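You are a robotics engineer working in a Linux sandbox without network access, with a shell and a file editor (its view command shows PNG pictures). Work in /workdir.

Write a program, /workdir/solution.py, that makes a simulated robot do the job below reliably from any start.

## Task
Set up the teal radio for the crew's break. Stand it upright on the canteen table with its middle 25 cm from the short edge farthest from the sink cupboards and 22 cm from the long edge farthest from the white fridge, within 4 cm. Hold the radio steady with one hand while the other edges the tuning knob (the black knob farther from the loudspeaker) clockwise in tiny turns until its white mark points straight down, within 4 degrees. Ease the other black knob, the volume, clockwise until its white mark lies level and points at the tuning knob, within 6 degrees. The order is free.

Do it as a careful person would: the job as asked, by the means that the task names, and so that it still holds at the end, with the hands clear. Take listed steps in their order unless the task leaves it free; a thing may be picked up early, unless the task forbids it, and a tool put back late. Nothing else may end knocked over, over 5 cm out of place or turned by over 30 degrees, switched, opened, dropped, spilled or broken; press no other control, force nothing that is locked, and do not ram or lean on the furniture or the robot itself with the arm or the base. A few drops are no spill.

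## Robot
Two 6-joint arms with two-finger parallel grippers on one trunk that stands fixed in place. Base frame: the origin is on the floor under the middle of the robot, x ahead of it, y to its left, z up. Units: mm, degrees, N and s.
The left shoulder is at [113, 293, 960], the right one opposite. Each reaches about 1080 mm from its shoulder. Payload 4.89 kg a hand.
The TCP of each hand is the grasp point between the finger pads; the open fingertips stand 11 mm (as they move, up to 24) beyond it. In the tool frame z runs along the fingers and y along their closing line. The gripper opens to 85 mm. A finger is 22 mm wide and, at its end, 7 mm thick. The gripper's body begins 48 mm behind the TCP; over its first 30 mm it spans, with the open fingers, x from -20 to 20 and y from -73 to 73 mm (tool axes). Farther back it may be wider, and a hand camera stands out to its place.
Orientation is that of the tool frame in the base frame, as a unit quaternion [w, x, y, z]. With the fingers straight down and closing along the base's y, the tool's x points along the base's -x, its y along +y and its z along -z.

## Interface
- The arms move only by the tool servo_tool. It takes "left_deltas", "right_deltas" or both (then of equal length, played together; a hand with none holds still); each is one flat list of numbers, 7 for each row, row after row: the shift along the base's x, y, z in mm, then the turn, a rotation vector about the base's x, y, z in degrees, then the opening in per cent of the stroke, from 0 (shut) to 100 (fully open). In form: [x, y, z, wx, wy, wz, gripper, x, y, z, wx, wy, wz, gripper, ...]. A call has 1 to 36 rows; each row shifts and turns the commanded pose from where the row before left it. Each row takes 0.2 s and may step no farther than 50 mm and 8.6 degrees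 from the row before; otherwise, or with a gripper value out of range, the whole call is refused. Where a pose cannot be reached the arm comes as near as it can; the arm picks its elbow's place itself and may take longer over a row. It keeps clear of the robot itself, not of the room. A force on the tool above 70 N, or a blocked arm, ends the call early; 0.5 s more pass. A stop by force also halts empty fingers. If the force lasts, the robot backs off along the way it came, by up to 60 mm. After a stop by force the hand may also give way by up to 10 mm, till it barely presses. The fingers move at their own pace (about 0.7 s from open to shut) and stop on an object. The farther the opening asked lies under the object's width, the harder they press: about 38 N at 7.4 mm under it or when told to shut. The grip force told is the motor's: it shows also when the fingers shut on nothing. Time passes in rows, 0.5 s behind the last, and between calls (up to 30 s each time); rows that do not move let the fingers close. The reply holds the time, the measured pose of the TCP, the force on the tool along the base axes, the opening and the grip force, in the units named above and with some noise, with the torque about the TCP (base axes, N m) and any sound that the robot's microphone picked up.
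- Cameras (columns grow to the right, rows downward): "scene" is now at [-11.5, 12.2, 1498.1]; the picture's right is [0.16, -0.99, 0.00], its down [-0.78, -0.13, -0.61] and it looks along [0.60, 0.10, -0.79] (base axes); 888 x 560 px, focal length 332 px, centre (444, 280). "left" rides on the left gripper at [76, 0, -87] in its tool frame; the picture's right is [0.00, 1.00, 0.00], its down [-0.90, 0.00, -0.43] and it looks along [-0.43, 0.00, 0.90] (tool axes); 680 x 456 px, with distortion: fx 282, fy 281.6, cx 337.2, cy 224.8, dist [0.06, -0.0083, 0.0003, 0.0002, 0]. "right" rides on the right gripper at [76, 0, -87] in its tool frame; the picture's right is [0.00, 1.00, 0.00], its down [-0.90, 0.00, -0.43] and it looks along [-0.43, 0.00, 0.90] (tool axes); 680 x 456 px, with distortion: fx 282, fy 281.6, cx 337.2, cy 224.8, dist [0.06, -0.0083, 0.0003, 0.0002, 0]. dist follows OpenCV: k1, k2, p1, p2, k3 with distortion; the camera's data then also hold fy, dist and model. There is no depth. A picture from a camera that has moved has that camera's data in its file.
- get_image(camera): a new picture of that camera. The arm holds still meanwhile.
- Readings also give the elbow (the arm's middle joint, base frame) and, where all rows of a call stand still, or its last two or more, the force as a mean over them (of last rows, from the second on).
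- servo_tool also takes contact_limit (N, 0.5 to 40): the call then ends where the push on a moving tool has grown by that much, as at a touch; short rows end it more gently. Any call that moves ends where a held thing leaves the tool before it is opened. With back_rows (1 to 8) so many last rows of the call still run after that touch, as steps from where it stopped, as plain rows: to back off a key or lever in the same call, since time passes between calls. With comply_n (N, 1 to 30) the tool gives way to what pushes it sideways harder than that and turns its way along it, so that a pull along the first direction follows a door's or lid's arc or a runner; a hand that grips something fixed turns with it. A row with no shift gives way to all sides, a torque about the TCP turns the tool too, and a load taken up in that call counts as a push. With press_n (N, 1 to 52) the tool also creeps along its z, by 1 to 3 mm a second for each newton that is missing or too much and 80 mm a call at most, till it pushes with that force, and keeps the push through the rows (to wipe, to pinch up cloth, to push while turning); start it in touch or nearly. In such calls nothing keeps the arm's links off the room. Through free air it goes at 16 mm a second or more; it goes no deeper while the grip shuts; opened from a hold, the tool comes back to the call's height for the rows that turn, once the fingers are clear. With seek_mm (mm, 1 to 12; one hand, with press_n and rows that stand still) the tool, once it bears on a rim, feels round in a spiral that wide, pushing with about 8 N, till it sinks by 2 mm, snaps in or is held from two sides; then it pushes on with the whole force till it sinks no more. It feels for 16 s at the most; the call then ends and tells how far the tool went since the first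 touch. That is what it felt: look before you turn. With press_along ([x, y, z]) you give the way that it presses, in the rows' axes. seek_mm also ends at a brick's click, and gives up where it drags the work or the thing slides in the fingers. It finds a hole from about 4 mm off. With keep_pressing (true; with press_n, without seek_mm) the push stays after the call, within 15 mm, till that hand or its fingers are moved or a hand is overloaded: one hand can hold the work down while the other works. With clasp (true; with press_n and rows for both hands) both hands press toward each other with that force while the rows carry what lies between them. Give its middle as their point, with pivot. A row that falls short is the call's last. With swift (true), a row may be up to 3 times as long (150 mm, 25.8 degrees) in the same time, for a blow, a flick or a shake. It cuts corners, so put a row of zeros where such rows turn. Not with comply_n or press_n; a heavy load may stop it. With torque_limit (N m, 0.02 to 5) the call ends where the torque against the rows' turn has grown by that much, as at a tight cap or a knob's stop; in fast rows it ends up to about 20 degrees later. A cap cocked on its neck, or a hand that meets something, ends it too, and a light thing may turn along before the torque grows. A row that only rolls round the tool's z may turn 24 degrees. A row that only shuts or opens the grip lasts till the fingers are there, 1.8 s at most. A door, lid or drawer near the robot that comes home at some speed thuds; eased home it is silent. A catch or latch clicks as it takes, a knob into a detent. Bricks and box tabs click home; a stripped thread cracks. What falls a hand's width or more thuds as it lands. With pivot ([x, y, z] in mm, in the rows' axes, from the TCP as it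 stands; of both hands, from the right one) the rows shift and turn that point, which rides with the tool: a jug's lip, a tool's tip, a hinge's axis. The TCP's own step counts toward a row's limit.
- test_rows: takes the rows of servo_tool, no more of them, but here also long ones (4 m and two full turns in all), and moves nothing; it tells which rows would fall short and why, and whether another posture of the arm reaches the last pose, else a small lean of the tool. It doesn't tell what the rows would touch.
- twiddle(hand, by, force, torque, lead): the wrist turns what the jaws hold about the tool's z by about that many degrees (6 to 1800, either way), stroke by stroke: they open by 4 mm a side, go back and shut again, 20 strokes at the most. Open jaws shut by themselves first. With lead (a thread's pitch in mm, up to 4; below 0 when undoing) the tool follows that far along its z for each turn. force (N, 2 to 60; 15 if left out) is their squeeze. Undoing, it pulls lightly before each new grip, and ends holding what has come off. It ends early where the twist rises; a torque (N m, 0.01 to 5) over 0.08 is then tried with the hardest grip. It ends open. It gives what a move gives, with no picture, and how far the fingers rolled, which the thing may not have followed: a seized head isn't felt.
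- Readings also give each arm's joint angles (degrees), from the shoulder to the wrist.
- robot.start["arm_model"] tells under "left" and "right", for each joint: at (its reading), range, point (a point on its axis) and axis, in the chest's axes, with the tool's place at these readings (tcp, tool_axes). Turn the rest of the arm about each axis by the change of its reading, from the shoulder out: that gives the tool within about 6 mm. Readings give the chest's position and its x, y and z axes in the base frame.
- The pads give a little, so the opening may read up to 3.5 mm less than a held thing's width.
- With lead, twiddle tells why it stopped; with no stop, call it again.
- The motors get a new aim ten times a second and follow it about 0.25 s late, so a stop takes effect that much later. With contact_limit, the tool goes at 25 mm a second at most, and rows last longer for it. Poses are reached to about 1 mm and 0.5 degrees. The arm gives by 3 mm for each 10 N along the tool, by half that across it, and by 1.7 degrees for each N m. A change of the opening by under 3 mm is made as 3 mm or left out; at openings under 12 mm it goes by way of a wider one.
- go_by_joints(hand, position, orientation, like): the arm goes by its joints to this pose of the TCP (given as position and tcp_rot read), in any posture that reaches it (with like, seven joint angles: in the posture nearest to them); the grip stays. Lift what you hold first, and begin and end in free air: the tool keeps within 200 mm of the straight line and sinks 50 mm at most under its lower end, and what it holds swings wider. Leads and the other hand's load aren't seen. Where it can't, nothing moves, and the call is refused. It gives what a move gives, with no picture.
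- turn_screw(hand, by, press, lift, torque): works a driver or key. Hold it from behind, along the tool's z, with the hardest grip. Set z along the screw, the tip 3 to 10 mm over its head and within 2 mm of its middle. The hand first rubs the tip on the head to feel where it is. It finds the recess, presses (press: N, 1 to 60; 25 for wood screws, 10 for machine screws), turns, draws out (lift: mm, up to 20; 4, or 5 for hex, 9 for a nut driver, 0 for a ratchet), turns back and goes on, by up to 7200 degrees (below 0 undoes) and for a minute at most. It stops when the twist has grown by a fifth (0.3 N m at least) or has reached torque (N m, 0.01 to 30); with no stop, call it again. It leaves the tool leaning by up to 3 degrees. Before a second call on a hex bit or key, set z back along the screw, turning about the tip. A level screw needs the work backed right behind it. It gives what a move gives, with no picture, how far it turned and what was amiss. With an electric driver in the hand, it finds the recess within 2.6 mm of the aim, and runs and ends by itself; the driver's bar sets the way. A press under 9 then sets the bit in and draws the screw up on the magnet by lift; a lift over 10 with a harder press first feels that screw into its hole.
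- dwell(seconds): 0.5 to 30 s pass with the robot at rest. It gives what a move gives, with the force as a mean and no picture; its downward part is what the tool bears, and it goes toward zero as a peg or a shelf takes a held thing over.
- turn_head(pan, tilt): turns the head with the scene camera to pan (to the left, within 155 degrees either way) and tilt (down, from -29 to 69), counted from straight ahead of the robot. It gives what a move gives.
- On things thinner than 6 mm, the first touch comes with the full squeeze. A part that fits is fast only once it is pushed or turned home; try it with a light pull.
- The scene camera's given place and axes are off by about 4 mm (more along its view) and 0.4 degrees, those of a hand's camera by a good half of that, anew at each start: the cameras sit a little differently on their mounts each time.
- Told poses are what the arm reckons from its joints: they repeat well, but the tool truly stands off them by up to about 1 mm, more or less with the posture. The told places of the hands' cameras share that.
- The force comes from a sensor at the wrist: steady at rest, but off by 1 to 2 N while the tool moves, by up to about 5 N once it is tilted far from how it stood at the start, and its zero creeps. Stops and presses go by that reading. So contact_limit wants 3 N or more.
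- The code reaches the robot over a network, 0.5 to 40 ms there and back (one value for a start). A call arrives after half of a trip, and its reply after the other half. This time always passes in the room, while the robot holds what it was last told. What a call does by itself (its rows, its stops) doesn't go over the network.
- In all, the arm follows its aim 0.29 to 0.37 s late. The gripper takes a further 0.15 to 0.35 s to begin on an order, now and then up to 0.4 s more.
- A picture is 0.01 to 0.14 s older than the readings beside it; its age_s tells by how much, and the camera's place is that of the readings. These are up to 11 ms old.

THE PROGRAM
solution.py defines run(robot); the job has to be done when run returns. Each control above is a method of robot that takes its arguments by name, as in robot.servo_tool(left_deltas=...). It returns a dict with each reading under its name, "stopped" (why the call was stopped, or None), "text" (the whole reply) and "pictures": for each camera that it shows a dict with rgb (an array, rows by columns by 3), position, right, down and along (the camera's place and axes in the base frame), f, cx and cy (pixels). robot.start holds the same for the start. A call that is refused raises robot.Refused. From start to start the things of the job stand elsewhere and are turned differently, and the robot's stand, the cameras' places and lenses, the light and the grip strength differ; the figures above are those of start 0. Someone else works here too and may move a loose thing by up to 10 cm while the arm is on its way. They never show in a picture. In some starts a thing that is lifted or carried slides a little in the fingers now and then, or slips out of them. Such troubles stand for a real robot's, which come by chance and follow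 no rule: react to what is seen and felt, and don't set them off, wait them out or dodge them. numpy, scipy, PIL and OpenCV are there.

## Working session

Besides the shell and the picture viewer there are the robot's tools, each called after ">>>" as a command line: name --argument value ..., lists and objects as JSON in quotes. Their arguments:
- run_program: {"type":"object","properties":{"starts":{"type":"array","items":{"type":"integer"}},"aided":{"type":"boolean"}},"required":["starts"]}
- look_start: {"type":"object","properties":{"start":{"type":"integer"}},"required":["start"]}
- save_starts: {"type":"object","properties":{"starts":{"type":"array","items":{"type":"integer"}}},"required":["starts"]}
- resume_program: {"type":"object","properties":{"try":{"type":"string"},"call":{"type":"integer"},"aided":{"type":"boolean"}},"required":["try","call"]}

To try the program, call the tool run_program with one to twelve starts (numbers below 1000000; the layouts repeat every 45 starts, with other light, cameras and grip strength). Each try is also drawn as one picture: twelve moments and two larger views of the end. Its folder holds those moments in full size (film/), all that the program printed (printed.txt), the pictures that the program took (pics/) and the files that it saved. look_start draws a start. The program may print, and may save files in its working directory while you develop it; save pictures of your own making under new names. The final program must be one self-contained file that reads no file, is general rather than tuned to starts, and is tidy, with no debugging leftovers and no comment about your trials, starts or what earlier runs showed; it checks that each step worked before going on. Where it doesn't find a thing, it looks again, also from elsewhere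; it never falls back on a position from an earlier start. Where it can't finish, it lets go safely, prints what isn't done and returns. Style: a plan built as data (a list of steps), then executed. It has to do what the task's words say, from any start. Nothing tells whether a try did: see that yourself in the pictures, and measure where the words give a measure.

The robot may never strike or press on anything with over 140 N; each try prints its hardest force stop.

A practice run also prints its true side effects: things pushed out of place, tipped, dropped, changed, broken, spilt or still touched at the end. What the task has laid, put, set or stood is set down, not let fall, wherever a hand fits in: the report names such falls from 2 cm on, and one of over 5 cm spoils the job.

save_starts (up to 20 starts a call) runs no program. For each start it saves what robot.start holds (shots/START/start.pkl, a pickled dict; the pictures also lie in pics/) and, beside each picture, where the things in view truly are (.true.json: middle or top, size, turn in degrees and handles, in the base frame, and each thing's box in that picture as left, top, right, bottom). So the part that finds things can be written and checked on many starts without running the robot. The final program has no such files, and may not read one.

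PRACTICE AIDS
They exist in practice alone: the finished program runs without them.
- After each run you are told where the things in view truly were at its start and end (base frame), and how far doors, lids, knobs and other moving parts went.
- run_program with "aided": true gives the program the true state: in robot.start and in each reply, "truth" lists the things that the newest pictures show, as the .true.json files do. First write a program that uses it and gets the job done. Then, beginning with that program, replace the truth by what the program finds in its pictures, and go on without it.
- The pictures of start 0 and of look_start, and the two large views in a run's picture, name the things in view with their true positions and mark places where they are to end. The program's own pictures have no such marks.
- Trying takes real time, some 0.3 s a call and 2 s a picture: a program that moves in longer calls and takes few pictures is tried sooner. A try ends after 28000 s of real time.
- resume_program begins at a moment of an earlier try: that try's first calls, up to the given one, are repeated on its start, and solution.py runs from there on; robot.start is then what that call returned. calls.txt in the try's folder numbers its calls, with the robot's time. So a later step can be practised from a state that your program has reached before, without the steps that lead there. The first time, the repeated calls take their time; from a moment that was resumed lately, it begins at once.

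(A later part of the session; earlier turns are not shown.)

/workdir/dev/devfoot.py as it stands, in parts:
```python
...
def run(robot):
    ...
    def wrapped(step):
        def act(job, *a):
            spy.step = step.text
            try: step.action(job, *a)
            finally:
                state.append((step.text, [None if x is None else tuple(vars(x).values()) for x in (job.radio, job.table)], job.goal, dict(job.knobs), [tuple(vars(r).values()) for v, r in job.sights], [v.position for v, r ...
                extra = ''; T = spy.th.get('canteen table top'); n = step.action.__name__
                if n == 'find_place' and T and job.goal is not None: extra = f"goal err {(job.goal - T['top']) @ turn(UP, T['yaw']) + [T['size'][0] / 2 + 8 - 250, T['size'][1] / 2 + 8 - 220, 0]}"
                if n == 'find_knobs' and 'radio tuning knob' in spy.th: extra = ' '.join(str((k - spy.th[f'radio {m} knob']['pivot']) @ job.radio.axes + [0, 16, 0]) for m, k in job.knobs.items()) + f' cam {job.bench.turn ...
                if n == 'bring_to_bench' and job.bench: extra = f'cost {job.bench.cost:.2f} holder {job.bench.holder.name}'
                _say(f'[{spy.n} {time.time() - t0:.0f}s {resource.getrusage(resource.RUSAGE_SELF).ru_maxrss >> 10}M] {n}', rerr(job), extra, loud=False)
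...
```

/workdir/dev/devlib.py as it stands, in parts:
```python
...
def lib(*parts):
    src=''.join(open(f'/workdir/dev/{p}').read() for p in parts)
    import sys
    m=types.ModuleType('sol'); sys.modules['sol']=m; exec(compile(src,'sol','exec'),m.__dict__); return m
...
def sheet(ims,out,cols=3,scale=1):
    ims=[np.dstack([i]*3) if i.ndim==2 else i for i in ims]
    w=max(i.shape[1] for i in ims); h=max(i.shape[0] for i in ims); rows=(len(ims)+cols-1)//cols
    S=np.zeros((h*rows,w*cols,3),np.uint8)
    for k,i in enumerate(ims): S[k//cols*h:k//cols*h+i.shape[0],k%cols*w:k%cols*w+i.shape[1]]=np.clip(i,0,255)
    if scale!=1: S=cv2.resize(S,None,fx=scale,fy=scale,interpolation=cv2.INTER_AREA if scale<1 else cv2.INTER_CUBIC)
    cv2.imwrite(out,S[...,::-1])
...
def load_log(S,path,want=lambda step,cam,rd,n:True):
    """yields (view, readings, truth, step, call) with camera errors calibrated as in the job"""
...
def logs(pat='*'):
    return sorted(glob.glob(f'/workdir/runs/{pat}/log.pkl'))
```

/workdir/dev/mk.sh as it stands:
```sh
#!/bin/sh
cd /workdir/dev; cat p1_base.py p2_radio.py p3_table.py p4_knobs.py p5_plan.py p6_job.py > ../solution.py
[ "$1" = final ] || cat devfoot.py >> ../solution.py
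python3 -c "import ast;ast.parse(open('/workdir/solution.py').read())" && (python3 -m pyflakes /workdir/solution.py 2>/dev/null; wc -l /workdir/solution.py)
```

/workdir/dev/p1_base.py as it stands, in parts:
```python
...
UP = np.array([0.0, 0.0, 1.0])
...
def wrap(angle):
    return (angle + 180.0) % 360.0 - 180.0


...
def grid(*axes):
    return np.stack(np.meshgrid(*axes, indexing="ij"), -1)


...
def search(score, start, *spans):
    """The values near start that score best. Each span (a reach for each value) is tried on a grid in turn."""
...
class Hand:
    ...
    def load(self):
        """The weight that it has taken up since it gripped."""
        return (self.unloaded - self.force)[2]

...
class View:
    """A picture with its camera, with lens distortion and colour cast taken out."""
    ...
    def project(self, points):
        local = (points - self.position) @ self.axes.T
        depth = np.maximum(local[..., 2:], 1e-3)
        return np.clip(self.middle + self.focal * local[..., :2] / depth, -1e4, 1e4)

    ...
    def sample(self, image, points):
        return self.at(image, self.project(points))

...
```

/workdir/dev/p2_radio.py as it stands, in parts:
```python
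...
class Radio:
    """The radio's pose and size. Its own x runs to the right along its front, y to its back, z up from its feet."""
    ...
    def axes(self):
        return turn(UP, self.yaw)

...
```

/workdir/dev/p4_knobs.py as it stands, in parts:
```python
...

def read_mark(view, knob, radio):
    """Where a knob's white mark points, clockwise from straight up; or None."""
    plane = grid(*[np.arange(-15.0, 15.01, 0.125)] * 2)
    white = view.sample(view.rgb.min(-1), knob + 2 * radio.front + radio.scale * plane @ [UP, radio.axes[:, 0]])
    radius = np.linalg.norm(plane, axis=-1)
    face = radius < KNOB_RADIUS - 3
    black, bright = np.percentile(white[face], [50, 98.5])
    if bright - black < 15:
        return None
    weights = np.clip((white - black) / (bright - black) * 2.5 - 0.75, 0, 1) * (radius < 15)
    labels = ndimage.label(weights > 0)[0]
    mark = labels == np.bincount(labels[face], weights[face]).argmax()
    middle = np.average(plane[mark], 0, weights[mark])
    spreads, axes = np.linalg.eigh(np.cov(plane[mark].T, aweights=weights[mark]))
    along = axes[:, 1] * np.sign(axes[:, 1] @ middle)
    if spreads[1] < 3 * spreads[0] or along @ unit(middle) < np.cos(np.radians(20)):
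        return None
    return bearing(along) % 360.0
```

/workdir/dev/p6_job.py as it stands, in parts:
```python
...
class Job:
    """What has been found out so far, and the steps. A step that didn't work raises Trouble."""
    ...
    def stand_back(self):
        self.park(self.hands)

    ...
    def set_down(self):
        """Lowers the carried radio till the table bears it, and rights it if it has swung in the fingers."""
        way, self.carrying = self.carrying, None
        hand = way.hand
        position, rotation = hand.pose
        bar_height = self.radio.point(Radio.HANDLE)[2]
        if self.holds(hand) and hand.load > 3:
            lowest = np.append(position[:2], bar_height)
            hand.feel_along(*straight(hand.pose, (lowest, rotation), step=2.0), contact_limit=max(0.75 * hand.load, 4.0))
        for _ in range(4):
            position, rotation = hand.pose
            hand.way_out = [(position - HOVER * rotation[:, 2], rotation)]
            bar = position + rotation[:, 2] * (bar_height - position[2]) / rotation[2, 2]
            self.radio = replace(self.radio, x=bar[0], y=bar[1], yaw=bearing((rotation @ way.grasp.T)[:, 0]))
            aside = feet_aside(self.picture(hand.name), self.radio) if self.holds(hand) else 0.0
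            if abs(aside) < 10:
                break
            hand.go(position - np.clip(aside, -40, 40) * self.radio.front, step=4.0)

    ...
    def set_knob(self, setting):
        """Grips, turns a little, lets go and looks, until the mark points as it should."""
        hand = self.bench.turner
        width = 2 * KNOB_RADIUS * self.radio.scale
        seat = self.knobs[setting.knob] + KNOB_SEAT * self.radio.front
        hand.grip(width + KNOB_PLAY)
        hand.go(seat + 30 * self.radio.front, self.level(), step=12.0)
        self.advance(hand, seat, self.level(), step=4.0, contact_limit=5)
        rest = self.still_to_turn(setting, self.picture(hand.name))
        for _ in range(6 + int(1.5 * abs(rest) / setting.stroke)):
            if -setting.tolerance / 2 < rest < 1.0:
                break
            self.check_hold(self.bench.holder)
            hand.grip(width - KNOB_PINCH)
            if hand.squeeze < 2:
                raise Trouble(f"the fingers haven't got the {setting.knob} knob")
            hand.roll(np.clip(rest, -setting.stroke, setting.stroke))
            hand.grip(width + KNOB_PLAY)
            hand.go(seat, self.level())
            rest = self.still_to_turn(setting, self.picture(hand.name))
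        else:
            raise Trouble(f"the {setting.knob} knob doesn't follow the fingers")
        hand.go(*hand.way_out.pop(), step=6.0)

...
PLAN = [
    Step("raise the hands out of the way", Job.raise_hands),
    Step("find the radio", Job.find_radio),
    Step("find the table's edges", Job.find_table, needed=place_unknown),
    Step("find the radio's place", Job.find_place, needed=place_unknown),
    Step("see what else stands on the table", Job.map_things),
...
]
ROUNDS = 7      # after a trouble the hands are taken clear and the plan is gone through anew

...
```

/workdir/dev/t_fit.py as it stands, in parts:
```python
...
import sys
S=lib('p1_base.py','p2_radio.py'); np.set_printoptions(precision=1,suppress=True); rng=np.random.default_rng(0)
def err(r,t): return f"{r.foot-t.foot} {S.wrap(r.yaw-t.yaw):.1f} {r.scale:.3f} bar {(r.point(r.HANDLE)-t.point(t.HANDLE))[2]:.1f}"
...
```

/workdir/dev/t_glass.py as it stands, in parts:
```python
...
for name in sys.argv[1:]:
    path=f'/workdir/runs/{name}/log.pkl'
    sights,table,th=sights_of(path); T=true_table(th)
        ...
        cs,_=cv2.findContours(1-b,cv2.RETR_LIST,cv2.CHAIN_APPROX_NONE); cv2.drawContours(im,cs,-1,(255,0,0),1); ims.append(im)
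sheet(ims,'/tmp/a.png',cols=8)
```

```bash
cd /workdir/runs && for s in 96 132; do echo == $s; awk '/  carry/{p=1} /^\[/{if(p)print; p=0} p' 012_start$s/dev.txt | sed -e 's/servo//' -e 's/, / /g' | cut -c1-150 | head -62; done; for s in 120 123 134 128; do grep -E 'carry|aside|check_place|find_place' 012_start$s/dev.txt | cut -c1-170; done
```

```text
== 96
  carry 0.50 right [180.   0.   0.] [ 825. -564.    6.] [ 789. -440.    6.] [ 789. -440. -163.] [ 567. -405. -163.] radio err [ 0.6 -1.4 -0.4] yaw -0.
   32   r [822.9 -562.4 930.3] F[0.4 0.5 -11.2] T[-0.03 0.11 -0.01] w11.5 g39.7 t65.9 []
   33  5 r [810.9 -525.0 930.7] F[-0.4 -0.4 -10.7] T[0.12 0.01 0.0] w11.5 g39.5 t68.6 []
   34  5 r [801.4 -486.4 930.9] F[0.1 -0.2 -10.7] T[0.09 0.05 0.0] w11.5 g40.4 t71.2 []
   35  5 r [791.3 -448.9 930.9] F[0.0 -0.1 -10.4] T[0.07 0.04 0.01] w11.5 g39.4 t73.9 []
   36  5 r [788.7 -439.0 930.8] F[-0.2 0.0 -10.5] T[0.08 0.04 -0.01] w11.5 g39.8 t76.6 []
   37  5 r [789.1 -440.0 930.3] F[-0.3 0.0 -10.5] T[0.06 0.0 0.0] w11.5 g39.7 t79.3 []
   38  5 r [788.2 -439.6 930.6] F[0.0 0.0 -10.9] T[0.07 0.02 0.0] w11.5 g39.6 STOP t81.2 []
   39  8.325 r [788.1 -438.9 920.2] F[-0.4 0.5 -8.1] T[0.09 -0.02 0.01] w11.5 g39.7 STOP t83.6 []
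  aside -1.9 tilt 0 [[788.0 -438.0 911.0]] [727.0 919.0]
   41   r [787.9 -440.3 920.4] F[0.0 -0.1 0.0] T[0.05 0.01 0.01] w44.1 g0.1 t84.9 []
   42   r [787.1 -437.7 1089.4] F[-0.1 0.3 -0.3] T[-0.02 0.0 -0.02] w44.1 g0.1 t88.3 []
  look radio err [-0.6 -1.6 -0.4] yaw 0.0 sc 1.001
   44   r [787.1 -437.6 1086.2] F[-0.3 -0.3 0.2] T[0.06 -0.03 0.01] w44.1 g0.0 t96.4 []
  look radio err [-0.4  0.8 -0.4] yaw -0.1 sc 1.001
   46   r [787.1 -437.6 1086.2] F[-0.2 -0.3 0.2] T[0.06 -0.03 0.0] w44.1 g0.1 t97.3 []
   47  8 r [788.5 -436.2 966.5] F[-0.2 -0.1 0.8] T[0.03 -0.01 0.02] w44.1 g0.1 t103.1 []
  look radio err [-0.8  0.  -0.4] yaw -0.2 sc 1.001
   49  5 r [788.7 -436.4 915.6] F[-0.6 0.0 0.7] T[0.02 -0.07 0.01] w44.1 g0.0 t106.8 []
   50   r [788.4 -436.6 915.6] F[-2.0 -1.0 0.4] T[-0.02 -0.03 0.06] w11.5 g39.7 t108.9 []
  carry 0.34 right [0. 0. 0.] [ 788. -439.  -51.] [ 788. -439.  -51.] [ 788. -439. -163.] [ 567. -405. -163.] radio err [-0.4  0.8 -0.4] yaw -0.1 sc 1
   51   r [789.4 -436.5 929.1] F[-0.2 0.1 -10.8] T[0.05 0.01 -0.02] w11.5 g39.8 t110.9 []
   52  5 r [788.1 -438.6 930.3] F[-0.3 0.0 -10.9] T[0.08 -0.03 0.01] w11.5 g39.4 t113.6 []
   53  5 r [788.4 -438.3 929.3] F[-0.5 0.2 -10.6] T[0.05 -0.08 0.01] w11.5 g40.0 t116.2 []
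   54  5 r [788.0 -439.4 929.1] F[0.0 0.1 -10.8] T[0.03 -0.03 0.0] w11.5 g40.1 t118.9 []
   55  5 r [788.3 -438.4 930.4] F[0.1 0.5 -10.4] T[-0.03 -0.02 0.0] w11.5 g39.8 t121.6 []
   56  5 r [783.8 -437.0 929.0] F[0.1 0.5 -10.5] T[-0.05 -0.02 0.02] w11.5 g39.6 t124.2 []
   57  5 r [744.2 -433.1 929.7] F[0.2 0.2 -10.3] T[0.0 0.01 0.0] w11.5 g39.3 t126.8 []
   58  5 r [705.5 -425.9 930.0] F[0.2 0.2 -10.0] T[0.01 -0.01 0.0] w11.5 g39.9 t129.5 []
   59  5 r [670.0 -421.0 929.5] F[0.5 -0.1 -10.0] T[0.05 0.03 0.0] w11.5 g39.8 t131.9 []
   60  5 r [636.6 -416.0 929.8] F[0.0 -0.2 -10.6] T[0.06 -0.03 0.01] w11.5 g39.0 t134.4 []
   61  5 r [601.3 -410.8 929.5] F[0.6 -0.2 -10.6] T[0.05 0.08 -0.01] w11.5 g40.2 t136.8 []
   62  5 r [567.0 -405.6 929.6] F[-0.1 0.4 -10.6] T[-0.04 -0.05 0.01] w11.5 g39.4 t139.3 []
   63  8.475 r [567.8 -406.0 915.6] F[-0.7 -0.2 -7.8] T[0.02 0.1 0.0] w11.5 g40.1 STOP t142.1 []
  aside 0.0 tilt 0 [[567.0 -406.0 911.0]] [727.0 919.0]
   65   r [567.9 -406.0 915.7] F[-0.4 0.2 0.6] T[-0.01 -0.04 0.01] w44.1 g0.1 t143.4 []
   66   r [567.7 -406.0 1086.3] F[0.0 0.0 0.0] T[0.02 0.03 0.0] w44.1 g0.0 t146.8 []
  look radio err [ 1.6  0.  -0.4] yaw -0.4 sc 1.001
[67 210s 295M] bring_to_bench radio err [ 1.6  0.  -0.4] yaw -0.4 sc 1.001 cost 0.68 holder right
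== 132
  carry 0.44 left [180. -18.   0.] [854.  62.  26.] [873.  28.  26.] [873.  28. -33.] [902.  14. -33.] radio err [-1.1 -0.4  0.9] yaw -0.1 sc 1.000
   32   l [852.1 62.1 932.4] F[0.4 0.8 -11.5] T[-0.1 0.09 -0.06] w11.6 g25.6 t66.2 []
   33  5 l [871.7 31.8 933.0] F[-0.1 1.0 -11.2] T[-0.12 0.04 -0.06] w11.6 g25.9 t68.9 []
   34  5 l [872.9 27.3 932.8] F[-0.1 0.7 -11.8] T[-0.08 0.01 -0.08] w11.6 g25.9 t71.5 []
   35  5 l [873.6 27.9 933.6] F[0.5 0.3 -11.8] T[-0.01 0.05 -0.05] w11.6 g25.9 t74.0 []
   36  5 l [873.2 27.3 932.7] F[0.0 0.8 -11.6] T[-0.1 -0.02 -0.06] w11.6 g25.9 t76.5 []
   37  5 l [902.5 13.9 933.1] F[0.0 0.7 -11.7] T[-0.08 -0.01 -0.05] w11.6 g25.8 t78.9 []
   38  8.399999999999999 l [902.3 13.5 919.3] F[0.1 -0.1 -7.5] T[0.03 0.22 -0.02] w11.6 g25.6 STOP t81.7 []
  aside -11.2 tilt 0 [[904.0 14.0 912.0]] [728.0 920.0]
   40   l [896.0 4.7 920.5] F[2.8 1.4 -5.6] T[-0.09 -0.09 -0.06] w11.6 g25.8 t83.5 []
  aside 9.3 tilt 3 [[898.0 5.0 913.0]] [728.0 923.0]
   42   l [895.3 4.6 920.7] F[0.3 1.0 -1.3] T[-0.19 0.0 -0.08] w44.5 g0.0 t86.3 []
   43   l [851.7 31.8 1079.9] F[0.2 0.4 -1.6] T[-0.09 -0.03 -0.07] w44.5 g0.0 t89.8 []
  look radio err [-2.   0.1  0.9] yaw 0.1 sc 1.000
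[44 122s 276M] bring_to_bench radio err [-2.   0.1  0.9] yaw 0.1 sc 1.000 cost 1.43 holder left
  carry 0.79 right [ 0. 36.  0.] [900.  12. -33.] [ 990. -197.  -33.] [ 990. -197.  -15.] [1040. -246.  -15.] radio err [-0.5 -1.1 -2.3] yaw 0.2 sc 1.
   163   r [902.5 12.2 930.3] F[-2.3 -1.3 -10.4] T[0.2 -0.22 0.19] w11.6 g25.9 t290.4 []
   164  5 r [916.2 -23.8 931.8] F[-2.0 -0.6 -9.7] T[0.18 -0.13 0.13] w11.6 g25.9 t293.1 []
   165  5 r [932.3 -60.0 931.4] F[-2.4 -1.4 -10.3] T[0.24 -0.21 0.2] w11.6 g25.9 t295.8 []
   166  5 r [947.7 -96.8 931.3] F[-1.8 -1.1 -10.4] T[0.19 -0.17 0.15] w11.6 g25.5 t298.5 []
   167  5 r [961.4 -127.9 931.2] F[-2.2 -1.5 -10.3] T[0.25 -0.21 0.2] w11.6 g25.6 t300.9 []
   168  5 r [974.8 -160.4 931.6] F[-2.0 -0.6 -9.9] T[0.18 -0.14 0.13] w11.6 g25.7 t303.4 []
   169  5 r [988.0 -192.0 930.9] F[-2.3 -1.4 -10.1] T[0.25 -0.18 0.19] w11.6 g25.9 t305.9 []
   170  5 r [990.2 -196.8 931.6] F[-1.8 -1.0 -11.1] T[0.15 -0.19 0.1] w11.6 g25.6 t308.4 []
   171  5 r [1014.8 -221.2 931.3] F[-2.8 -1.1 -10.8] T[0.17 -0.28 0.13] w11.6 g25.4 t310.9 []
   172  5 r [1040.4 -245.3 931.7] F[-2.3 -1.7 -10.9] T[0.26 -0.24 0.18] w11.6 g25.2 t313.4 []
   173  9.0 r [1040.7 -246.2 917.5] F[-0.6 -0.8 -8.4] T[0.17 -0.18 0.07] w11.6 g25.9 STOP t316.4 []
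  aside 0.0 tilt 0 [[1040.0 -246.0 912.0]] [728.0 921.0]
   175   r [1040.6 -246.3 917.6] F[-2.7 -1.3 0.4] T[0.17 -0.28 0.14] w44.5 g0.1 t318.0 []
   176   r [944.5 -220.3 1055.9] F[-1.9 -0.7 -0.6] T[0.08 -0.25 0.08] w44.5 g0.0 t321.5 []
  look radio err [ 0.2  0.6 -2.3] yaw -0.0 sc 1.007
[177 529s 311M] bring_to_goal radio err [ 0.2  0.6 -2.3] yaw -0.0 sc 1.007 
[24 59s 224M] find_place radio err [ 2.  -4.1  1.6] yaw -0.5 sc 1.001 goal err [2.4 0.2 1.6]
  carry 0.72 right [ 0.  0. 12.] [ 883. -609.  -93.] [ 753. -587.  -93.] [ 753. -587. -174.] [ 505. -475. -174.] radio err [-0.  -1.5  2.6] yaw -0.6 sc 0.995
  aside -5.6 tilt 0 [[506.0, -476.0, 919.0]] [734.0, 927.0]
[175 466s 293M] check_place radio err [-0.1 -0.5  2.6] yaw 1.4 sc 0.995 
[24 53s 225M] find_place radio err [-2.6 -0.  -0.6] yaw 0.6 sc 0.995 goal err [ 1.7 -3.  -0.6]
  carry 0.93 left [180.  18.  12.] [ 966.  283. -137.] [ 709.  212. -137.] [ 654.  133. -137.] [654. 133. -67.] radio err [ 0.6  0.1 -4.2] yaw -0.0 sc 1.007
  aside -7.5 tilt 0 [[654.0, 133.0, 921.0]] [737.0, 929.0]
[174 454s 292M] check_place radio err [-0.1 -1.8 -4.2] yaw 0.8 sc 1.007 
[40 90s 267M] find_place radio err [-0.8 -0.4  3.4] yaw -0.4 sc 0.995 goal err [-0.5  3.1  3.4]
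  carry 0.31 right [0. 0. 0.] [ 696. -435.   86.] [ 523. -412.   86.] [ 523. -412.  191.] [ 469. -423.  191.] radio err [-0.3 -1.1  1.2] yaw -0.5 sc 0.998
  carry 0.21 right [0. 0. 0.] [ 554. -417.   86.] [ 554. -417.   86.] [ 554. -417.  191.] [ 469. -423.  191.] radio err [ 0.  -0.3  1.2] yaw -0.4 sc 0.998
  aside 0.0 tilt 0 [[469.0, -423.0, 915.0]] [731.0, 924.0]
[189 515s 348M] check_place radio err [-0.9  0.8  1.2] yaw 0.6 sc 0.998 
[24 58s 225M] find_place radio err [-2.2 -3.  -1.1] yaw 0.4 sc 1.004 goal err [ 2.7 -0.8 -1.1]
  carry 0.33 right [  0. -18.   0.] [ 477. -518.  173.] [ 498. -404.  173.] [ 498. -404.  193.] [ 498. -404.  193.] radio err [-2.3 -0.8  1.6] yaw -0.5 sc 0.998
  aside -9.3 tilt 0 [[498.0, -403.0, 921.0]] [736.0, 929.0]
[155 411s 287M] check_place radio err [-1.9 -1.6  1.6] yaw -0.2 sc 0.998 
```

```bash
cd /workdir/runs && awk '/  carry/{p=1} /^\[/{if(p)print; p=0} p' 012_start134/dev.txt | sed -e 's/servo//' -e 's/, / /g' | cut -c1-150 | head -14; sed -n '/find_knobs/,/check_marks/p' 012_start123/dev.txt | sed -e 's/servo//' -e 's/, / /g' -e 's/l \[[^]]*\]/l/' | cut -c1-170 | head -75
```

```text
  carry 0.31 right [0. 0. 0.] [ 696. -435.   86.] [ 523. -412.   86.] [ 523. -412.  191.] [ 469. -423.  191.] radio err [-0.3 -1.1  1.2] yaw -0.5 sc 0
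   48   r [697.0 -436.3 934.6] F[0.0 0.2 -10.6] T[-0.06 0.04 -0.02] w11.6 g22.9 t96.2 []
   49  5 r [658.9 -429.9 935.2] F[0.2 0.2 -10.7] T[-0.04 0.09 -0.01] w11.6 g23.0 t98.8 []
   50  5 r [619.7 -424.3 935.8] F[0.1 0.1 -10.7] T[-0.03 0.05 -0.02] w11.6 g23.1 t101.5 []
   51  5 r [582.2 -419.2 935.4] F[0.3 -0.2 -10.3] T[0.02 0.06 -0.01] w11.6 g22.9 t104.2 []
   52  5 r [553.8 -416.1 936.2] F[0.3 0.5 0.4] T[-0.07 -0.01 -0.01] w12.8 g0.5 STOP t106.3 []
   53   r [553.9 -416.0 936.0] F[0.3 0.2 0.8] T[-0.01 0.04 0.0] w43.6 g0.1 t107.8 []
   54   r [553.0 -416.2 1106.6] F[0.0 0.5 0.4] T[-0.05 0.0 -0.03] w43.6 g0.0 t111.2 []
  look radio err [ 0.2 -0.6  1.2] yaw -0.4 sc 0.998
   56   r [554.1 -417.0 1091.2] F[-0.1 0.3 0.4] T[-0.01 -0.02 0.0] w43.6 g0.1 t114.8 []
  look radio err [ 0.  -0.3  1.2] yaw -0.4 sc 0.998
   58   r [554.0 -417.0 1091.2] F[0.2 0.0 0.2] T[0.02 0.03 0.0] w43.6 g0.0 t115.8 []
   59  8 r [554.1 -416.6 971.5] F[-0.1 0.4 0.1] T[-0.05 -0.01 -0.01] w43.6 g0.0 t121.7 []
  look radio err [0.4 0.  1.2] yaw -0.6 sc 0.998
[69 206s 277M] find_knobs radio err [-0.3 -1.1 -4.2] yaw -0.0 sc 1.007 [-0.9 -0.6 -0.9] [-1.1 -1.1 -0.8] cam [ 0.2 -1.8 -1.4]
   70   l F[1.9 0.7 0.0] T[0.01 0.06 0.0] w11.6 g20.2 r [580.2 17.3 799.5] F[-0.9 0.2 0.3] T[-0.1 0.05 -0.09] w34.4 g0.1 t151.1 []
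   71   l F[2.1 0.8 0.4] T[-0.02 0.09 -0.02] w11.6 g20.3 r [579.5 45.7 792.5] F[-0.9 -0.3 0.5] T[-0.1 0.05 -0.03] w34.4 g0.1 t152.7 []
   72  5 l F[1.8 0.9 -0.4] T[-0.16 -0.07 -0.04] w11.6 g19.8 r [606.2 56.3 792.5] F[-0.9 -0.3 -0.5] T[-0.06 -0.07 -0.01] w34.4 g0.1 t155.3 []
  volume rest 51.5 [140.0 40.0]
   74   l F[0.9 1.2 1.0] T[-0.07 0.08 0.02] w11.6 g19.9 r [606.1 56.2 792.6] F[-1.0 1.1 -0.3] T[-0.07 0.01 0.15] w26.8 g19.0 t157.3 []
   75   l F[2.9 1.0 -0.4] T[-0.03 -0.01 0.0] w11.6 g19.9 r [606.1 56.2 792.6] F[-4.0 -1.9 0.9] T[-0.06 -0.03 -0.4] w26.8 g19.0 t159.6 []
   76   l F[2.1 0.8 0.2] T[0.05 0.07 0.03] w11.6 g20.2 r [607.0 56.8 792.5] F[-1.4 -0.3 0.2] T[-0.07 0.03 -0.06] w34.4 g0.0 t160.8 []
   77   l F[1.9 0.5 0.4] T[0.06 0.05 0.01] w11.6 g19.4 r [605.3 57.1 792.1] F[-0.9 -0.1 -0.1] T[-0.08 -0.03 -0.06] w34.4 g0.1 t162.2 []
  volume rest 41.9 [140.0 48.7]
   79   l F[2.3 1.8 0.1] T[-0.07 -0.02 -0.06] w11.6 g19.7 r [605.4 56.3 792.1] F[-1.9 -4.0 0.7] T[-0.1 0.03 -0.05] w26.8 g19.4 t164.0 []
   80   l F[2.2 1.4 -0.5] T[0.06 -0.01 0.0] w11.6 g20.1 r [605.3 56.3 792.0] F[-1.9 -5.2 1.4] T[-0.11 0.01 -0.46] w26.8 g19.6 t166.2 []
   81   l F[1.7 0.9 0.2] T[0.06 0.08 -0.01] w11.6 g19.9 r [605.2 56.3 792.0] F[-1.3 0.0 0.1] T[-0.07 0.02 -0.08] w34.4 g0.1 t168.3 []
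   82   l F[1.8 1.2 0.2] T[-0.02 0.05 -0.01] w11.6 g19.7 r [607.2 58.0 791.9] F[-1.0 -0.5 0.2] T[-0.07 0.0 -0.04] w34.4 g0.0 t169.7 []
  volume rest 33.3 [140.0 57.6]
   84   l F[1.8 1.4 -0.1] T[-0.03 0.0 -0.04] w11.6 g19.9 r [607.5 57.2 792.1] F[0.2 -4.1 0.8] T[-0.03 -0.06 -0.23] w26.8 g19.3 t171.8 []
   85   l F[1.3 1.4 1.2] T[0.11 0.14 0.01] w11.6 g20.0 r [607.4 57.1 792.1] F[-0.1 -1.8 0.1] T[-0.11 0.02 -0.39] w26.8 g19.8 t174.0 []
   86   l F[1.6 1.0 0.5] T[0.08 0.05 0.01] w11.6 g19.2 r [607.3 57.1 792.1] F[-1.4 0.2 0.3] T[-0.1 0.04 -0.13] w34.4 g0.1 t175.6 []
   87   l F[1.8 1.1 0.3] T[0.04 0.11 -0.03] w11.6 g19.6 r [606.1 57.3 792.0] F[-0.7 -0.1 0.0] T[-0.07 -0.01 -0.06] w34.4 g0.0 t177.0 []
  volume rest 25.5 [140.0 66.4]
   89   l F[1.3 1.8 1.0] T[0.05 0.07 0.01] w11.6 g19.9 r [606.3 56.5 791.8] F[-1.0 -3.9 0.4] T[-0.09 0.05 0.11] w26.8 g19.3 t178.9 []
   90   l F[1.5 1.8 0.9] T[0.08 0.1 -0.05] w11.6 g19.9 r [606.2 56.6 791.8] F[1.7 -2.4 0.0] T[-0.07 0.07 -0.19] w26.8 g20.0 t181.1 []
   91   l F[1.5 1.4 0.6] T[0.02 0.03 -0.01] w11.6 g20.1 r [606.2 56.6 791.8] F[-1.1 0.1 0.3] T[-0.08 0.04 -0.12] w34.4 g0.1 t183.1 []
   92   l F[1.5 1.5 0.4] T[0.01 0.04 -0.01] w11.6 g19.4 r [606.0 58.8 793.5] F[-1.0 0.1 0.5] T[-0.1 0.04 -0.08] w34.4 g0.0 t184.5 []
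  volume rest 14.1 [140.0 75.2]
   94   l F[1.5 2.4 0.9] T[0.08 0.17 0.02] w11.6 g20.2 r [606.6 56.7 793.3] F[-0.9 -5.7 1.2] T[-0.08 -0.05 0.04] w26.8 g19.8 t186.6 []
   95   l F[1.9 1.9 -0.4] T[0.05 0.02 0.05] w11.6 g19.6 r [606.6 56.6 793.2] F[-0.8 -5.9 0.9] T[-0.03 -0.03 -0.35] w26.8 g19.6 t188.8 []
   96   l F[1.2 1.6 0.7] T[0.05 0.06 -0.01] w11.6 g19.5 r [606.5 56.6 793.1] F[-1.1 0.0 0.0] T[-0.08 0.0 -0.1] w34.4 g0.1 t190.4 ['click']
   97   l F[1.4 1.4 0.2] T[0.03 0.03 0.01] w11.6 g19.8 r [606.0 59.1 791.7] F[-1.3 -0.2 0.1] T[-0.08 0.0 -0.03] w34.4 g0.1 t191.8 []
  volume rest 3.2 [140.0 90.3]
   99   l F[1.3 2.7 0.7] T[-0.08 0.07 -0.03] w11.6 g19.8 r [606.5 56.9 791.7] F[-0.4 -5.1 0.8] T[-0.09 0.03 -0.05] w26.8 g19.7 t193.8 []
   100   l F[1.9 2.4 -0.4] T[-0.06 -0.07 -0.06] w11.6 g19.9 r [606.5 56.9 791.7] F[-1.6 -5.6 1.7] T[-0.17 -0.04 -0.47] w26.8 g19.7 t194.9 []
   101   l F[1.2 2.1 0.4] T[0.04 0.07 -0.02] w11.6 g19.6 r [606.4 56.9 791.7] F[-1.0 0.0 0.2] T[-0.08 0.04 -0.09] w34.4 g0.1 t196.6 []
   102   l F[1.3 1.9 0.2] T[0.03 0.04 -0.02] w11.6 g19.5 r [605.9 59.3 792.7] F[-0.9 -0.1 0.2] T[-0.09 0.01 -0.07] w34.4 g0.1 t197.8 []
  volume rest 1.8 [140.0 90.0]
   104   l F[1.9 2.3 -0.4] T[0.04 0.09 0.0] w11.6 g19.9 r [606.8 57.0 792.5] F[-1.5 -6.7 1.9] T[-0.08 -0.01 -0.27] w26.8 g19.5 t199.6 []
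   105   l F[1.8 2.5 -0.1] T[-0.11 0.0 -0.04] w11.6 g19.6 r [606.8 56.9 792.5] F[-1.4 -5.7 1.4] T[-0.12 -0.04 -0.49] w26.8 g19.4 t200.6 []
   106   l F[1.1 2.1 0.1] T[0.05 0.05 -0.03] w11.6 g20.1 r [606.7 56.9 792.5] F[-0.8 0.5 0.2] T[-0.09 0.04 -0.15] w34.4 g0.1 t202.3 []
   107   l F[1.3 1.9 0.1] T[0.0 0.05 -0.02] w11.6 g20.0 r [605.7 59.0 792.5] F[-0.8 -0.1 0.4] T[-0.09 0.05 -0.06] w34.4 g0.1 t203.5 []
  volume rest 0.0 [140.0 90.4]
   109   l F[1.1 2.0 0.4] T[0.0 0.01 -0.02] w11.6 g19.7 r [580.1 45.6 792.2] F[-0.8 0.0 -0.2] T[-0.07 -0.04 -0.07] w34.8 g0.1 t205.5 []
[109 316s 277M] set_knob radio err [ 0.7 -1.1 -4.2] yaw -0.0 sc 1.007 
   110   l F[1.2 1.9 0.2] T[0.06 0.06 -0.01] w11.6 g20.1 r [580.1 45.5 792.0] F[-0.8 0.2 -0.1] T[-0.07 -0.02 -0.1] w34.8 g0.0 t206.3 []
   111   l F[1.3 2.1 0.4] T[0.0 0.05 -0.03] w11.6 g19.9 r [596.9 2.0 791.7] F[-1.1 0.2 0.4] T[-0.12 0.08 -0.13] w34.4 g0.0 t208.1 []
   112  5 l F[1.5 1.7 0.0] T[0.03 0.07 -0.02] w11.6 g19.7 r [625.2 15.0 791.8] F[-0.9 -0.3 0.5] T[-0.13 0.08 -0.03] w34.4 g0.0 t210.7 []
  tuning rest 39.0 [140.0 90.2]
   114   l F[1.6 2.1 -0.3] T[0.02 -0.05 -0.01] w11.6 g19.7 r [625.4 13.9 791.7] F[0.3 -4.4 0.7] T[-0.09 0.02 -0.16] w26.8 g19.6 t213.0 []
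   115   l F[2.2 1.7 -0.5] T[0.11 0.03 0.01] w11.6 g19.8 r [625.3 13.9 791.7] F[-0.8 -1.8 0.4] T[-0.11 0.03 -0.12] w26.8 g19.6 t214.4 []
   116   l F[1.6 2.3 0.1] T[-0.01 0.1 0.0] w11.6 g20.2 r [625.3 13.9 791.8] F[-1.2 -0.1 0.2] T[-0.11 0.03 -0.08] w34.4 g0.0 t215.6 []
   117   l F[1.4 2.0 0.2] T[0.0 0.07 -0.03] w11.6 g20.0 r [625.1 14.3 792.1] F[-1.0 -0.1 -0.1] T[-0.08 -0.02 -0.07] w34.4 g0.1 t216.8 []
  tuning rest 35.0 [144.5 90.2]
   119   l F[1.4 1.8 -0.2] T[0.1 0.01 -0.05] w11.6 g19.4 r [625.3 13.7 792.1] F[0.1 -2.4 0.3] T[-0.12 0.09 -0.39] w26.8 g19.3 t218.1 []
   120   l F[1.8 2.3 -0.4] T[-0.01 0.05 0.01] w11.6 g19.9 r [625.1 13.8 792.1] F[0.3 -4.4 1.0] T[-0.12 0.03 -0.13] w26.4 g19.0 t219.5 []
   121   l F[1.2 2.0 0.1] T[0.04 0.04 -0.03] w11.6 g19.3 r [624.5 15.1 792.2] F[-0.5 -0.3 0.1] T[-0.07 0.01 0.0] w34.4 g0.1 t220.7 []
   122   l F[1.4 2.4 0.0] T[-0.01 0.07 0.0] w11.6 g19.0 r [625.6 13.8 792.1] F[-1.0 -0.2 -0.2] T[-0.04 -0.02 -0.06] w34.4 g0.1 t221.9 []
  tuning rest 31.0 [148.9 90.1]
   124   l F[0.8 2.4 1.0] T[0.16 0.16 0.06] w11.6 g20.0 r [625.5 13.8 792.2] F[-0.2 -0.4 -0.2] T[-0.04 0.07 0.19] w26.8 g19.8 t223.8 []
   125   l F[1.6 2.0 -0.7] T[-0.01 0.03 -0.05] w11.6 g19.5 r [625.4 13.8 792.2] F[-1.4 -0.4 0.8] T[-0.04 0.0 -0.29] w26.8 g19.2 t225.2 []
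   126   l F[1.2 2.1 0.0] T[0.0 0.05 0.02] w11.6 g19.9 r [625.4 13.8 792.1] F[-0.6 0.0 0.4] T[-0.08 0.07 -0.05] w34.4 g0.1 t226.3 []
   127   l F[1.0 2.2 0.0] T[-0.02 0.03 -0.01] w11.6 g19.8 r [624.6 13.4 792.4] F[-0.7 -0.2 0.3] T[-0.09 0.04 -0.04] w34.4 g0.1 t227.6 []
  tuning rest 27.6 [152.5 90.1]
   129   l F[2.0 1.5 -0.4] T[0.19 0.15 0.03] w11.6 g20.7 r [624.5 13.5 792.3] F[-0.7 -1.9 0.6] T[-0.06 0.0 0.07] w26.8 g18.6 t229.7 []
   130   l F[0.5 2.7 0.8] T[-0.12 0.05 0.03] w11.6 g19.7 r [624.5 13.4 792.3] F[0.2 0.3 0.3] T[-0.09 0.07 0.31] w26.8 g19.8 t231.1 []
   131   l F[1.2 1.9 -0.1] T[0.05 0.05 0.03] w11.6 g19.7 r [624.4 13.5 792.3] F[-0.4 -0.3 0.2] T[-0.09 0.04 0.0] w34.4 g0.1 t232.6 []
   132   l F[1.2 2.0 -0.1] T[0.0 0.04 0.02] w11.6 g19.4 r [625.3 14.0 792.6] F[-0.9 0.1 0.1] T[-0.08 0.02 -0.1] w34.4 g0.1 t233.8 []
  tuning rest 23.1 [156.2 90.0]
   134   l F[1.4 2.0 -0.3] T[-0.04 -0.07 -0.02] w11.6 g19.9 r [625.3 13.7 792.6] F[-1.9 -0.7 0.8] T[-0.09 0.03 -0.38] w26.8 g19.6 t235.9 []
   135   l F[1.4 2.3 -0.5] T[-0.01 -0.03 0.0] w11.6 g19.8 r [625.2 13.7 792.6] F[-1.2 0.3 0.7] T[-0.12 0.0 -0.41] w26.8 g19.2 t237.3 []
   136   l F[1.0 2.2 -0.3] T[0.04 0.07 0.04] w11.6 g19.8 r [625.2 13.7 792.6] F[-0.9 0.2 0.3] T[-0.1 0.02 -0.12] w34.4 g0.1 t238.5 []
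   137   l F[1.0 2.1 -0.5] T[0.07 0.04 0.07] w11.6 g20.0 r [624.8 14.7 791.7] F[-0.7 -0.1 0.1] T[-0.07 0.0 -0.04] w34.4 g0.0 t239.7 []
  tuning rest 18.5 [160.0 90.0]
   139   l F[1.3 2.1 -0.8] T[0.04 -0.04 0.02] w11.6 g20.3 r [625.0 14.0 791.3] F[0.8 -3.4 0.4] T[-0.07 0.02 -0.35] w26.8 g19.1 t241.8 []
   140   l F[1.6 1.8 -0.5] T[0.11 0.01 0.05] w11.6 g19.5 r [624.9 14.0 791.3] F[-0.5 -2.2 0.6] T[-0.08 0.03 -0.31] w26.8 g19.1 t243.2 []
   141   l F[1.1 2.3 -0.7] T[0.0 0.05 0.06] w11.6 g19.5 r [624.9 14.0 791.1] F[-1.2 0.2 0.5] T[-0.09 0.07 -0.14] w34.4 g0.0 t244.8 []
   142   l F[1.2 1.9 -0.3] T[0.08 0.08 0.03] w11.6 g19.9 r [624.7 14.1 792.8] F[-0.5 -0.1 0.1] T[-0.07 0.01 -0.03] w34.4 g0.0 t246.0 []
```

```bash
cd /workdir/dev && sed -i 's/            if abs(aside) < 10:/            if abs(aside) < 20:/' p6_job.py && cat > t_mark_cache.py <<'E'
import sys,os
from devlib import *
S=lib('p1_base.py','p2_radio.py','p4_knobs.py')
C=pickle.load(open('/tmp/marks.pkl','rb')) if os.path.exists('/tmp/marks.pkl') else {}
for path in logs():
    name=path.split('/')[-2]
    if name in C: continue
    st,log,state=pickle.load(open(path,'rb')); ks=[s for s in state if s[0]=='find the knobs']; C[name]=[]
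    if len(ks)!=1 or 'radio' not in log[-1][4]: continue
    for v,rd,th,step,n in load_log(S,path,lambda step,cam,rd,n: 'round' in step or 'marks' in step):
        for k in ('tuning','volume'):
            if k in step or 'marks' in step:
                p=np.round(v.project(ks[0][3][k])).astype(int); lo=np.maximum(p-60,0)
                d=dict(vars(v)); d['rgb']=v.rgb[lo[1]:lo[1]+120,lo[0]:lo[0]+120].copy(); d['open']=v.open[lo[1]:lo[1]+120,lo[0]:lo[0]+120].copy(); d['teal']=None; d['middle']=v.middle-lo; d['shape']=d['open'].shape
                C[name].append((d,ks[0][3][k],ks[0][1][0],k,th[f'radio {k} knob']['now'],'marks' in step))
pickle.dump(C,open('/tmp/marks.pkl','wb'))
E
cat > t_mark.py <<'E'
from devlib import *
S=lib('p1_base.py','p2_radio.py','p4_knobs.py'); C=pickle.load(open('/tmp/marks.pkl','rb')); A=[]
for name,l in C.items():
    E=[]
    for d,knob,r,k,true,far in l:
        v=S.View.__new__(S.View); v.__dict__.update(d); r=S.Radio(*r); m=S.read_mark(v,knob,r); e=S.wrap(m-true) if m is not None else 99
        E.append((k,e,far,true)); 
        P=knob+2*r.front+S.grid(np.arange(16,-16,-.16),np.arange(-16,16,.16))@[S.UP,r.axes[:,0]]
        im=np.clip(v.sample(v.rgb,P)*1.3,0,255).astype(np.uint8); cv2.putText(im,f'{name[9:]} {e:.1f}'+'f'*far,(2,14),0,.5,(255,255,0)); A.append((abs(e),im))
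    if E: print(name,' '.join(f"{k} {np.mean(x):+.1f} sd {np.std(x):.1f} last {x[-1]:+.1f}" for k in ('volume','tuning') for x in [[e for kk,e,f,t in E if kk==k and not f]] if x),'far',[round(float(e),1) for k,e,f,t in E if f])
print('rms',np.sqrt(np.mean([a[0]**2 for a in A])),len(A))
A.sort(key=lambda a:-a[0]); sheet([a[1] for a in A[:16]],'/tmp/a.png',cols=8)
E
python3 t_mark_cache.py; python3 t_mark.py
```

```text
010_start0 volume +0.0 sd 0.9 last +1.7 tuning +1.0 sd 0.4 last +0.5 far [0.0, -0.5]
011_start103 volume -6.3 sd 8.4 last -0.8 tuning +1.2 sd 1.0 last +0.1 far [-0.4, -0.3]
011_start105 volume -1.4 sd 1.9 last -0.0 tuning +0.2 sd 0.8 last -0.5 far [-1.1, -0.8]
011_start109 volume -1.2 sd 0.9 last -1.0 tuning +0.8 sd 0.9 last +0.1 far [0.1, -0.5]
011_start111 volume -2.6 sd 4.6 last +1.1 tuning +0.3 sd 0.6 last -0.5 far [-0.2, -1.7]
011_start128 volume -0.9 sd 0.6 last -0.0 tuning +0.5 sd 0.5 last +0.1 far [-1.3, 0.0]
011_start131 volume -1.4 sd 1.0 last +0.8 tuning +0.8 sd 0.6 last -0.1 far [-0.5, -0.7]
011_start132 volume -2.9 sd 3.8 last -1.0 tuning +0.5 sd 0.6 last +0.3 far [-0.4, -0.7]
011_start93 volume -0.8 sd 0.8 last -0.4 tuning +0.5 sd 0.5 last +0.8 far [-0.2, -0.1]
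012_start120 volume -0.8 sd 1.6 last -1.0 tuning +0.9 sd 0.9 last -0.7 far [0.6, -1.2]
012_start123 volume -1.2 sd 1.2 last -0.4 tuning +0.6 sd 0.5 last +0.4 far [0.4, -0.4]
012_start128 volume -1.4 sd 0.8 last -0.5 tuning +0.3 sd 0.5 last +0.2 far [-1.9, 0.7]
012_start132 volume -1.5 sd 2.9 last +1.7 tuning +0.1 sd 0.5 last +0.0 far [-0.7, -0.3]
012_start134 volume -0.5 sd 1.1 last +1.7 tuning +0.9 sd 0.6 last +0.3 far [-0.1, -1.0]
012_start96 volume -2.0 sd 1.2 last -0.7 tuning +0.7 sd 0.8 last -0.2 far [-1.1, 0.3]
rms 2.2808678484140863 265
```

View /tmp/a.png

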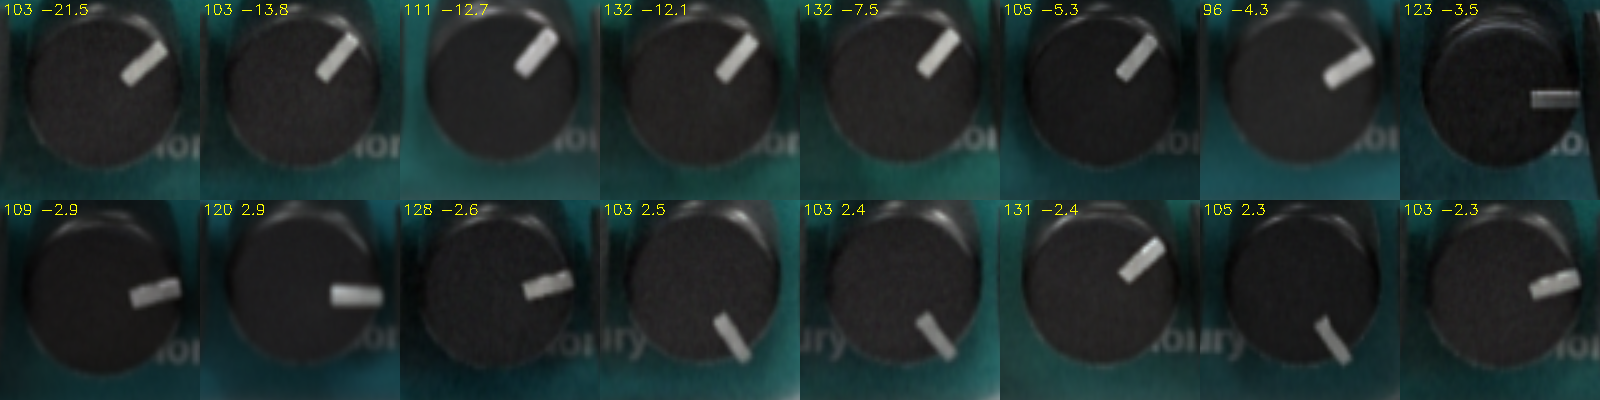

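```bash
cd /workdir/dev && python3 - <<'E'
s=open('p4_knobs.py').read()
a=s.index('def read_mark')
s=s[:a]+'''def read_mark(view, knob, radio):
    """Where a knob's white mark points, clockwise from straight up; or None."""
    white = np.log(cv2.GaussianBlur(view.rgb.min(-1), (0, 0), 0.6) + 20.0)
    bar = grid(np.linspace(5.0, 11.8, 12), [-1.0, 1.0])
    ends = grid([0.0], np.linspace(-0.8, 0.8, 3))[0]
    inner = np.vstack([(bar * [1, 0.9]).reshape(-1, 2), ends + [5.0, 0], ends + [11.8, 0]])
    outer = np.vstack([(bar * [1, 2.1]).reshape(-1, 2), ends + [3.6, 0], ends + [13.2, 0]])
    pairs = np.stack([outer, inner], 1) @ [1, 1j]

    def score(trials):
        """How much lighter than its surround a bar is. A trial is its angle and the shift of the knob's middle."""
        angle, up, right = trials.T[..., None, None]
        spots = radio.scale * pairs * np.exp(1j * np.radians(angle)) + up + 1j * right
        points = knob + 2 * radio.front + spots.real[..., None] * UP + spots.imag[..., None] * radio.axes[:, 0]
        return np.diff(view.sample(white, points)).mean((1, 2))

    shifts = np.linspace(-3.0, 3.0, 9)
    trials = grid(np.arange(0.0, 360.0, 10.0), shifts, shifts).reshape(-1, 3)
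    best = search(score, trials[score(trials).argmax()], [10.0, 1.6, 1.6], [3.0, 0.5, 0.5], [1.5, 0.25, 0.25])
    return best[0] % 360.0 if score(best[None])[0] > 0.2 else None
'''
open('p4_knobs.py','w').write(s)
E
time python3 t_mark.py
```

```text
010_start0 volume +0.5 sd 0.7 last +0.8 tuning +0.4 sd 0.5 last +0.1 far [0.6, -0.4]
011_start103 volume +0.1 sd 0.6 last +0.1 tuning +0.8 sd 0.9 last +0.6 far [-0.2, 0.2]
011_start105 volume +0.5 sd 1.0 last +0.1 tuning -0.7 sd 1.1 last -1.2 far [-1.9, -0.4]
011_start109 volume -0.1 sd 1.0 last -0.4 tuning +0.4 sd 0.9 last +0.0 far [-0.2, 0.0]
011_start111 volume +0.7 sd 0.7 last +0.9 tuning -0.3 sd 0.5 last -0.6 far [-0.1, 0.2]
011_start128 volume -0.3 sd 0.7 last +0.1 tuning +0.1 sd 0.5 last -0.4 far [-2.4, 0.9]
011_start131 volume -0.4 sd 1.2 last +1.5 tuning +0.3 sd 0.6 last -0.4 far [0.7, -0.2]
011_start132 volume -0.3 sd 0.9 last -0.1 tuning -0.3 sd 0.6 last +0.0 far [1.1, 0.4]
011_start93 volume -0.3 sd 1.0 last -0.4 tuning +0.3 sd 0.4 last +0.2 far [0.7, -0.4]
012_start120 volume +0.2 sd 1.3 last +0.1 tuning +0.5 sd 1.0 last -1.0 far [0.3, 0.4]
012_start123 volume -0.2 sd 0.9 last -0.6 tuning +0.4 sd 0.9 last -0.5 far [-0.8, 0.2]
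012_start128 volume -0.5 sd 0.8 last -0.2 tuning -0.2 sd 0.8 last +0.1 far [-1.9, 0.0]
012_start132 volume +0.3 sd 1.0 last +1.2 tuning +0.1 sd 0.6 last -0.2 far [-0.7, 0.0]
012_start134 volume +0.1 sd 1.1 last +1.5 tuning +0.4 sd 0.7 last -0.5 far [-0.8, -0.5]
012_start96 volume -0.1 sd 0.7 last -0.2 tuning -0.0 sd 0.8 last +1.8 far [-0.5, 0.4]
rms 0.897210036199219 265
real	0m32.018s
user	0m28.056s
sys	0m4.935s
```

```bash
cd /workdir/dev && python3 - <<'E'
s=open('p6_job.py').read()
s=s.replace("if -setting.tolerance / 2 < rest < 1.0:","if -0.65 < rest / setting.tolerance < 0.35:")
a=s.index('ROUNDS = 7')
s=s[:a]+'''TRIES = 4       # for each step. After a trouble the hands are taken clear and the plan is gone through anew.


def run(robot):
    job = Job(robot)
    failed = []
    while not failed or failed.count(failed[-1]) < TRIES:
        steps = [step for step in PLAN if step.needed(job)]
        try:
            while steps:
                steps[0].action(job, *steps[0].arguments)
                steps.pop(0)
            print("Done: the radio stands at its place with both knobs set.")
            return
        except (Trouble, robot.Refused) as trouble:
            print(f"Couldn't {steps[0].text}: {trouble}")
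            failed.append(steps[0])
        try:
            job.stand_back()
        except (Trouble, robot.Refused) as trouble:
            print(f"Couldn't take the hands clear: {trouble}")
    print("Not done: " + "; ".join(step.text for step in steps) + ".")
'''
open('p6_job.py','w').write(s)
E
./mk.sh
cat > rep.py <<'E'
"""compact report of aided dev runs: python3 rep.py 013"""
import sys,glob,pickle,re,numpy as np
for d in sorted(glob.glob(f'/workdir/runs/{sys.argv[1]}_*')):
    txt=open(d+'/dev.txt').read(); L=txt.splitlines()
    try: th=pickle.load(open(d+'/log.pkl','rb'))[1][-1][4]
    except Exception as e: print(d,'no log'); continue
    T=th['canteen table top']; a=np.radians(T['yaw']); R=np.array([[np.cos(a),-np.sin(a)],[np.sin(a),np.cos(a)]])
    e=(np.array(th['radio']['centre'][:2])-T['top'][:2])@R+[300,105]
    car=[re.sub(r'\s+',' ',m) for m in re.findall(r'carry (\S+ \w+ \[.*?\])',txt)]
    kn=re.findall(r'find_knobs.*sc \S+ (.*) cam',txt); bench=re.findall(r'cost (\S+)',txt)
    print(d.split('_start')[-1],'off',e.round(),'bench',*bench,'|',*car,'| aside',*re.findall(r'aside (\S+ tilt \d+)',txt),'|',*[re.sub(r'\s+',' ',k) for k in kn],'strokes',txt.count('volume rest')-2,txt.count('tuning rest')-2,L[-1].split(']')[0])
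E
python3 rep.py 012
```

```text
1545 /workdir/solution.py
120 off [5. 1.] bench 1.00 | 0.72 right [ 0. 0. 12.] | aside -5.6 tilt 0 | [ 0.1 -0.7 -0.4] [-0.4 -0.7 -0.5] strokes 6 9 [175 466s 293M
123 off [ 1. -4.] bench 0.96 | 0.93 left [180. 18. 12.] | aside -7.5 tilt 0 | [-0.9 -0.6 -0.9] [-1.1 -1.1 -0.8] strokes 7 8 [174 454s 292M
128 off [ 3. -2.] bench 0.49 | 0.33 right [ 0. -18. 0.] | aside -9.3 tilt 0 | [-0.4 -0.4 -0.2] [ 0.1 -0.3 -0.2] strokes 5 8 [155 411s 287M
132 off [0. 2.] bench 1.43 | 0.44 left [180. -18. 0.] 0.79 right [ 0. 36. 0.] | aside -11.2 tilt 0 9.3 tilt 3 0.0 tilt 0 | [ 0.2 1.3 -0.6] [-0.5 1.9 -0.9] strokes 5 9 [187 552s 311M
134 off [1. 3.] bench 0.50 | 0.31 right [0. 0. 0.] 0.21 right [0. 0. 0.] | aside 0.0 tilt 0 | [-0.1 0.6 0. ] [-0.1 0.4 0.4] strokes 5 8 [189 515s 348M
96 off [ 5. -2.] bench 0.68 | 0.50 right [180. 0. 0.] 0.34 right [0. 0. 0.] | aside -1.9 tilt 0 0.0 tilt 0 | [ 0.4 0.6 -1.4] [-0.9 0.8 -1.9] strokes 5 8 [181 503s 302M
```

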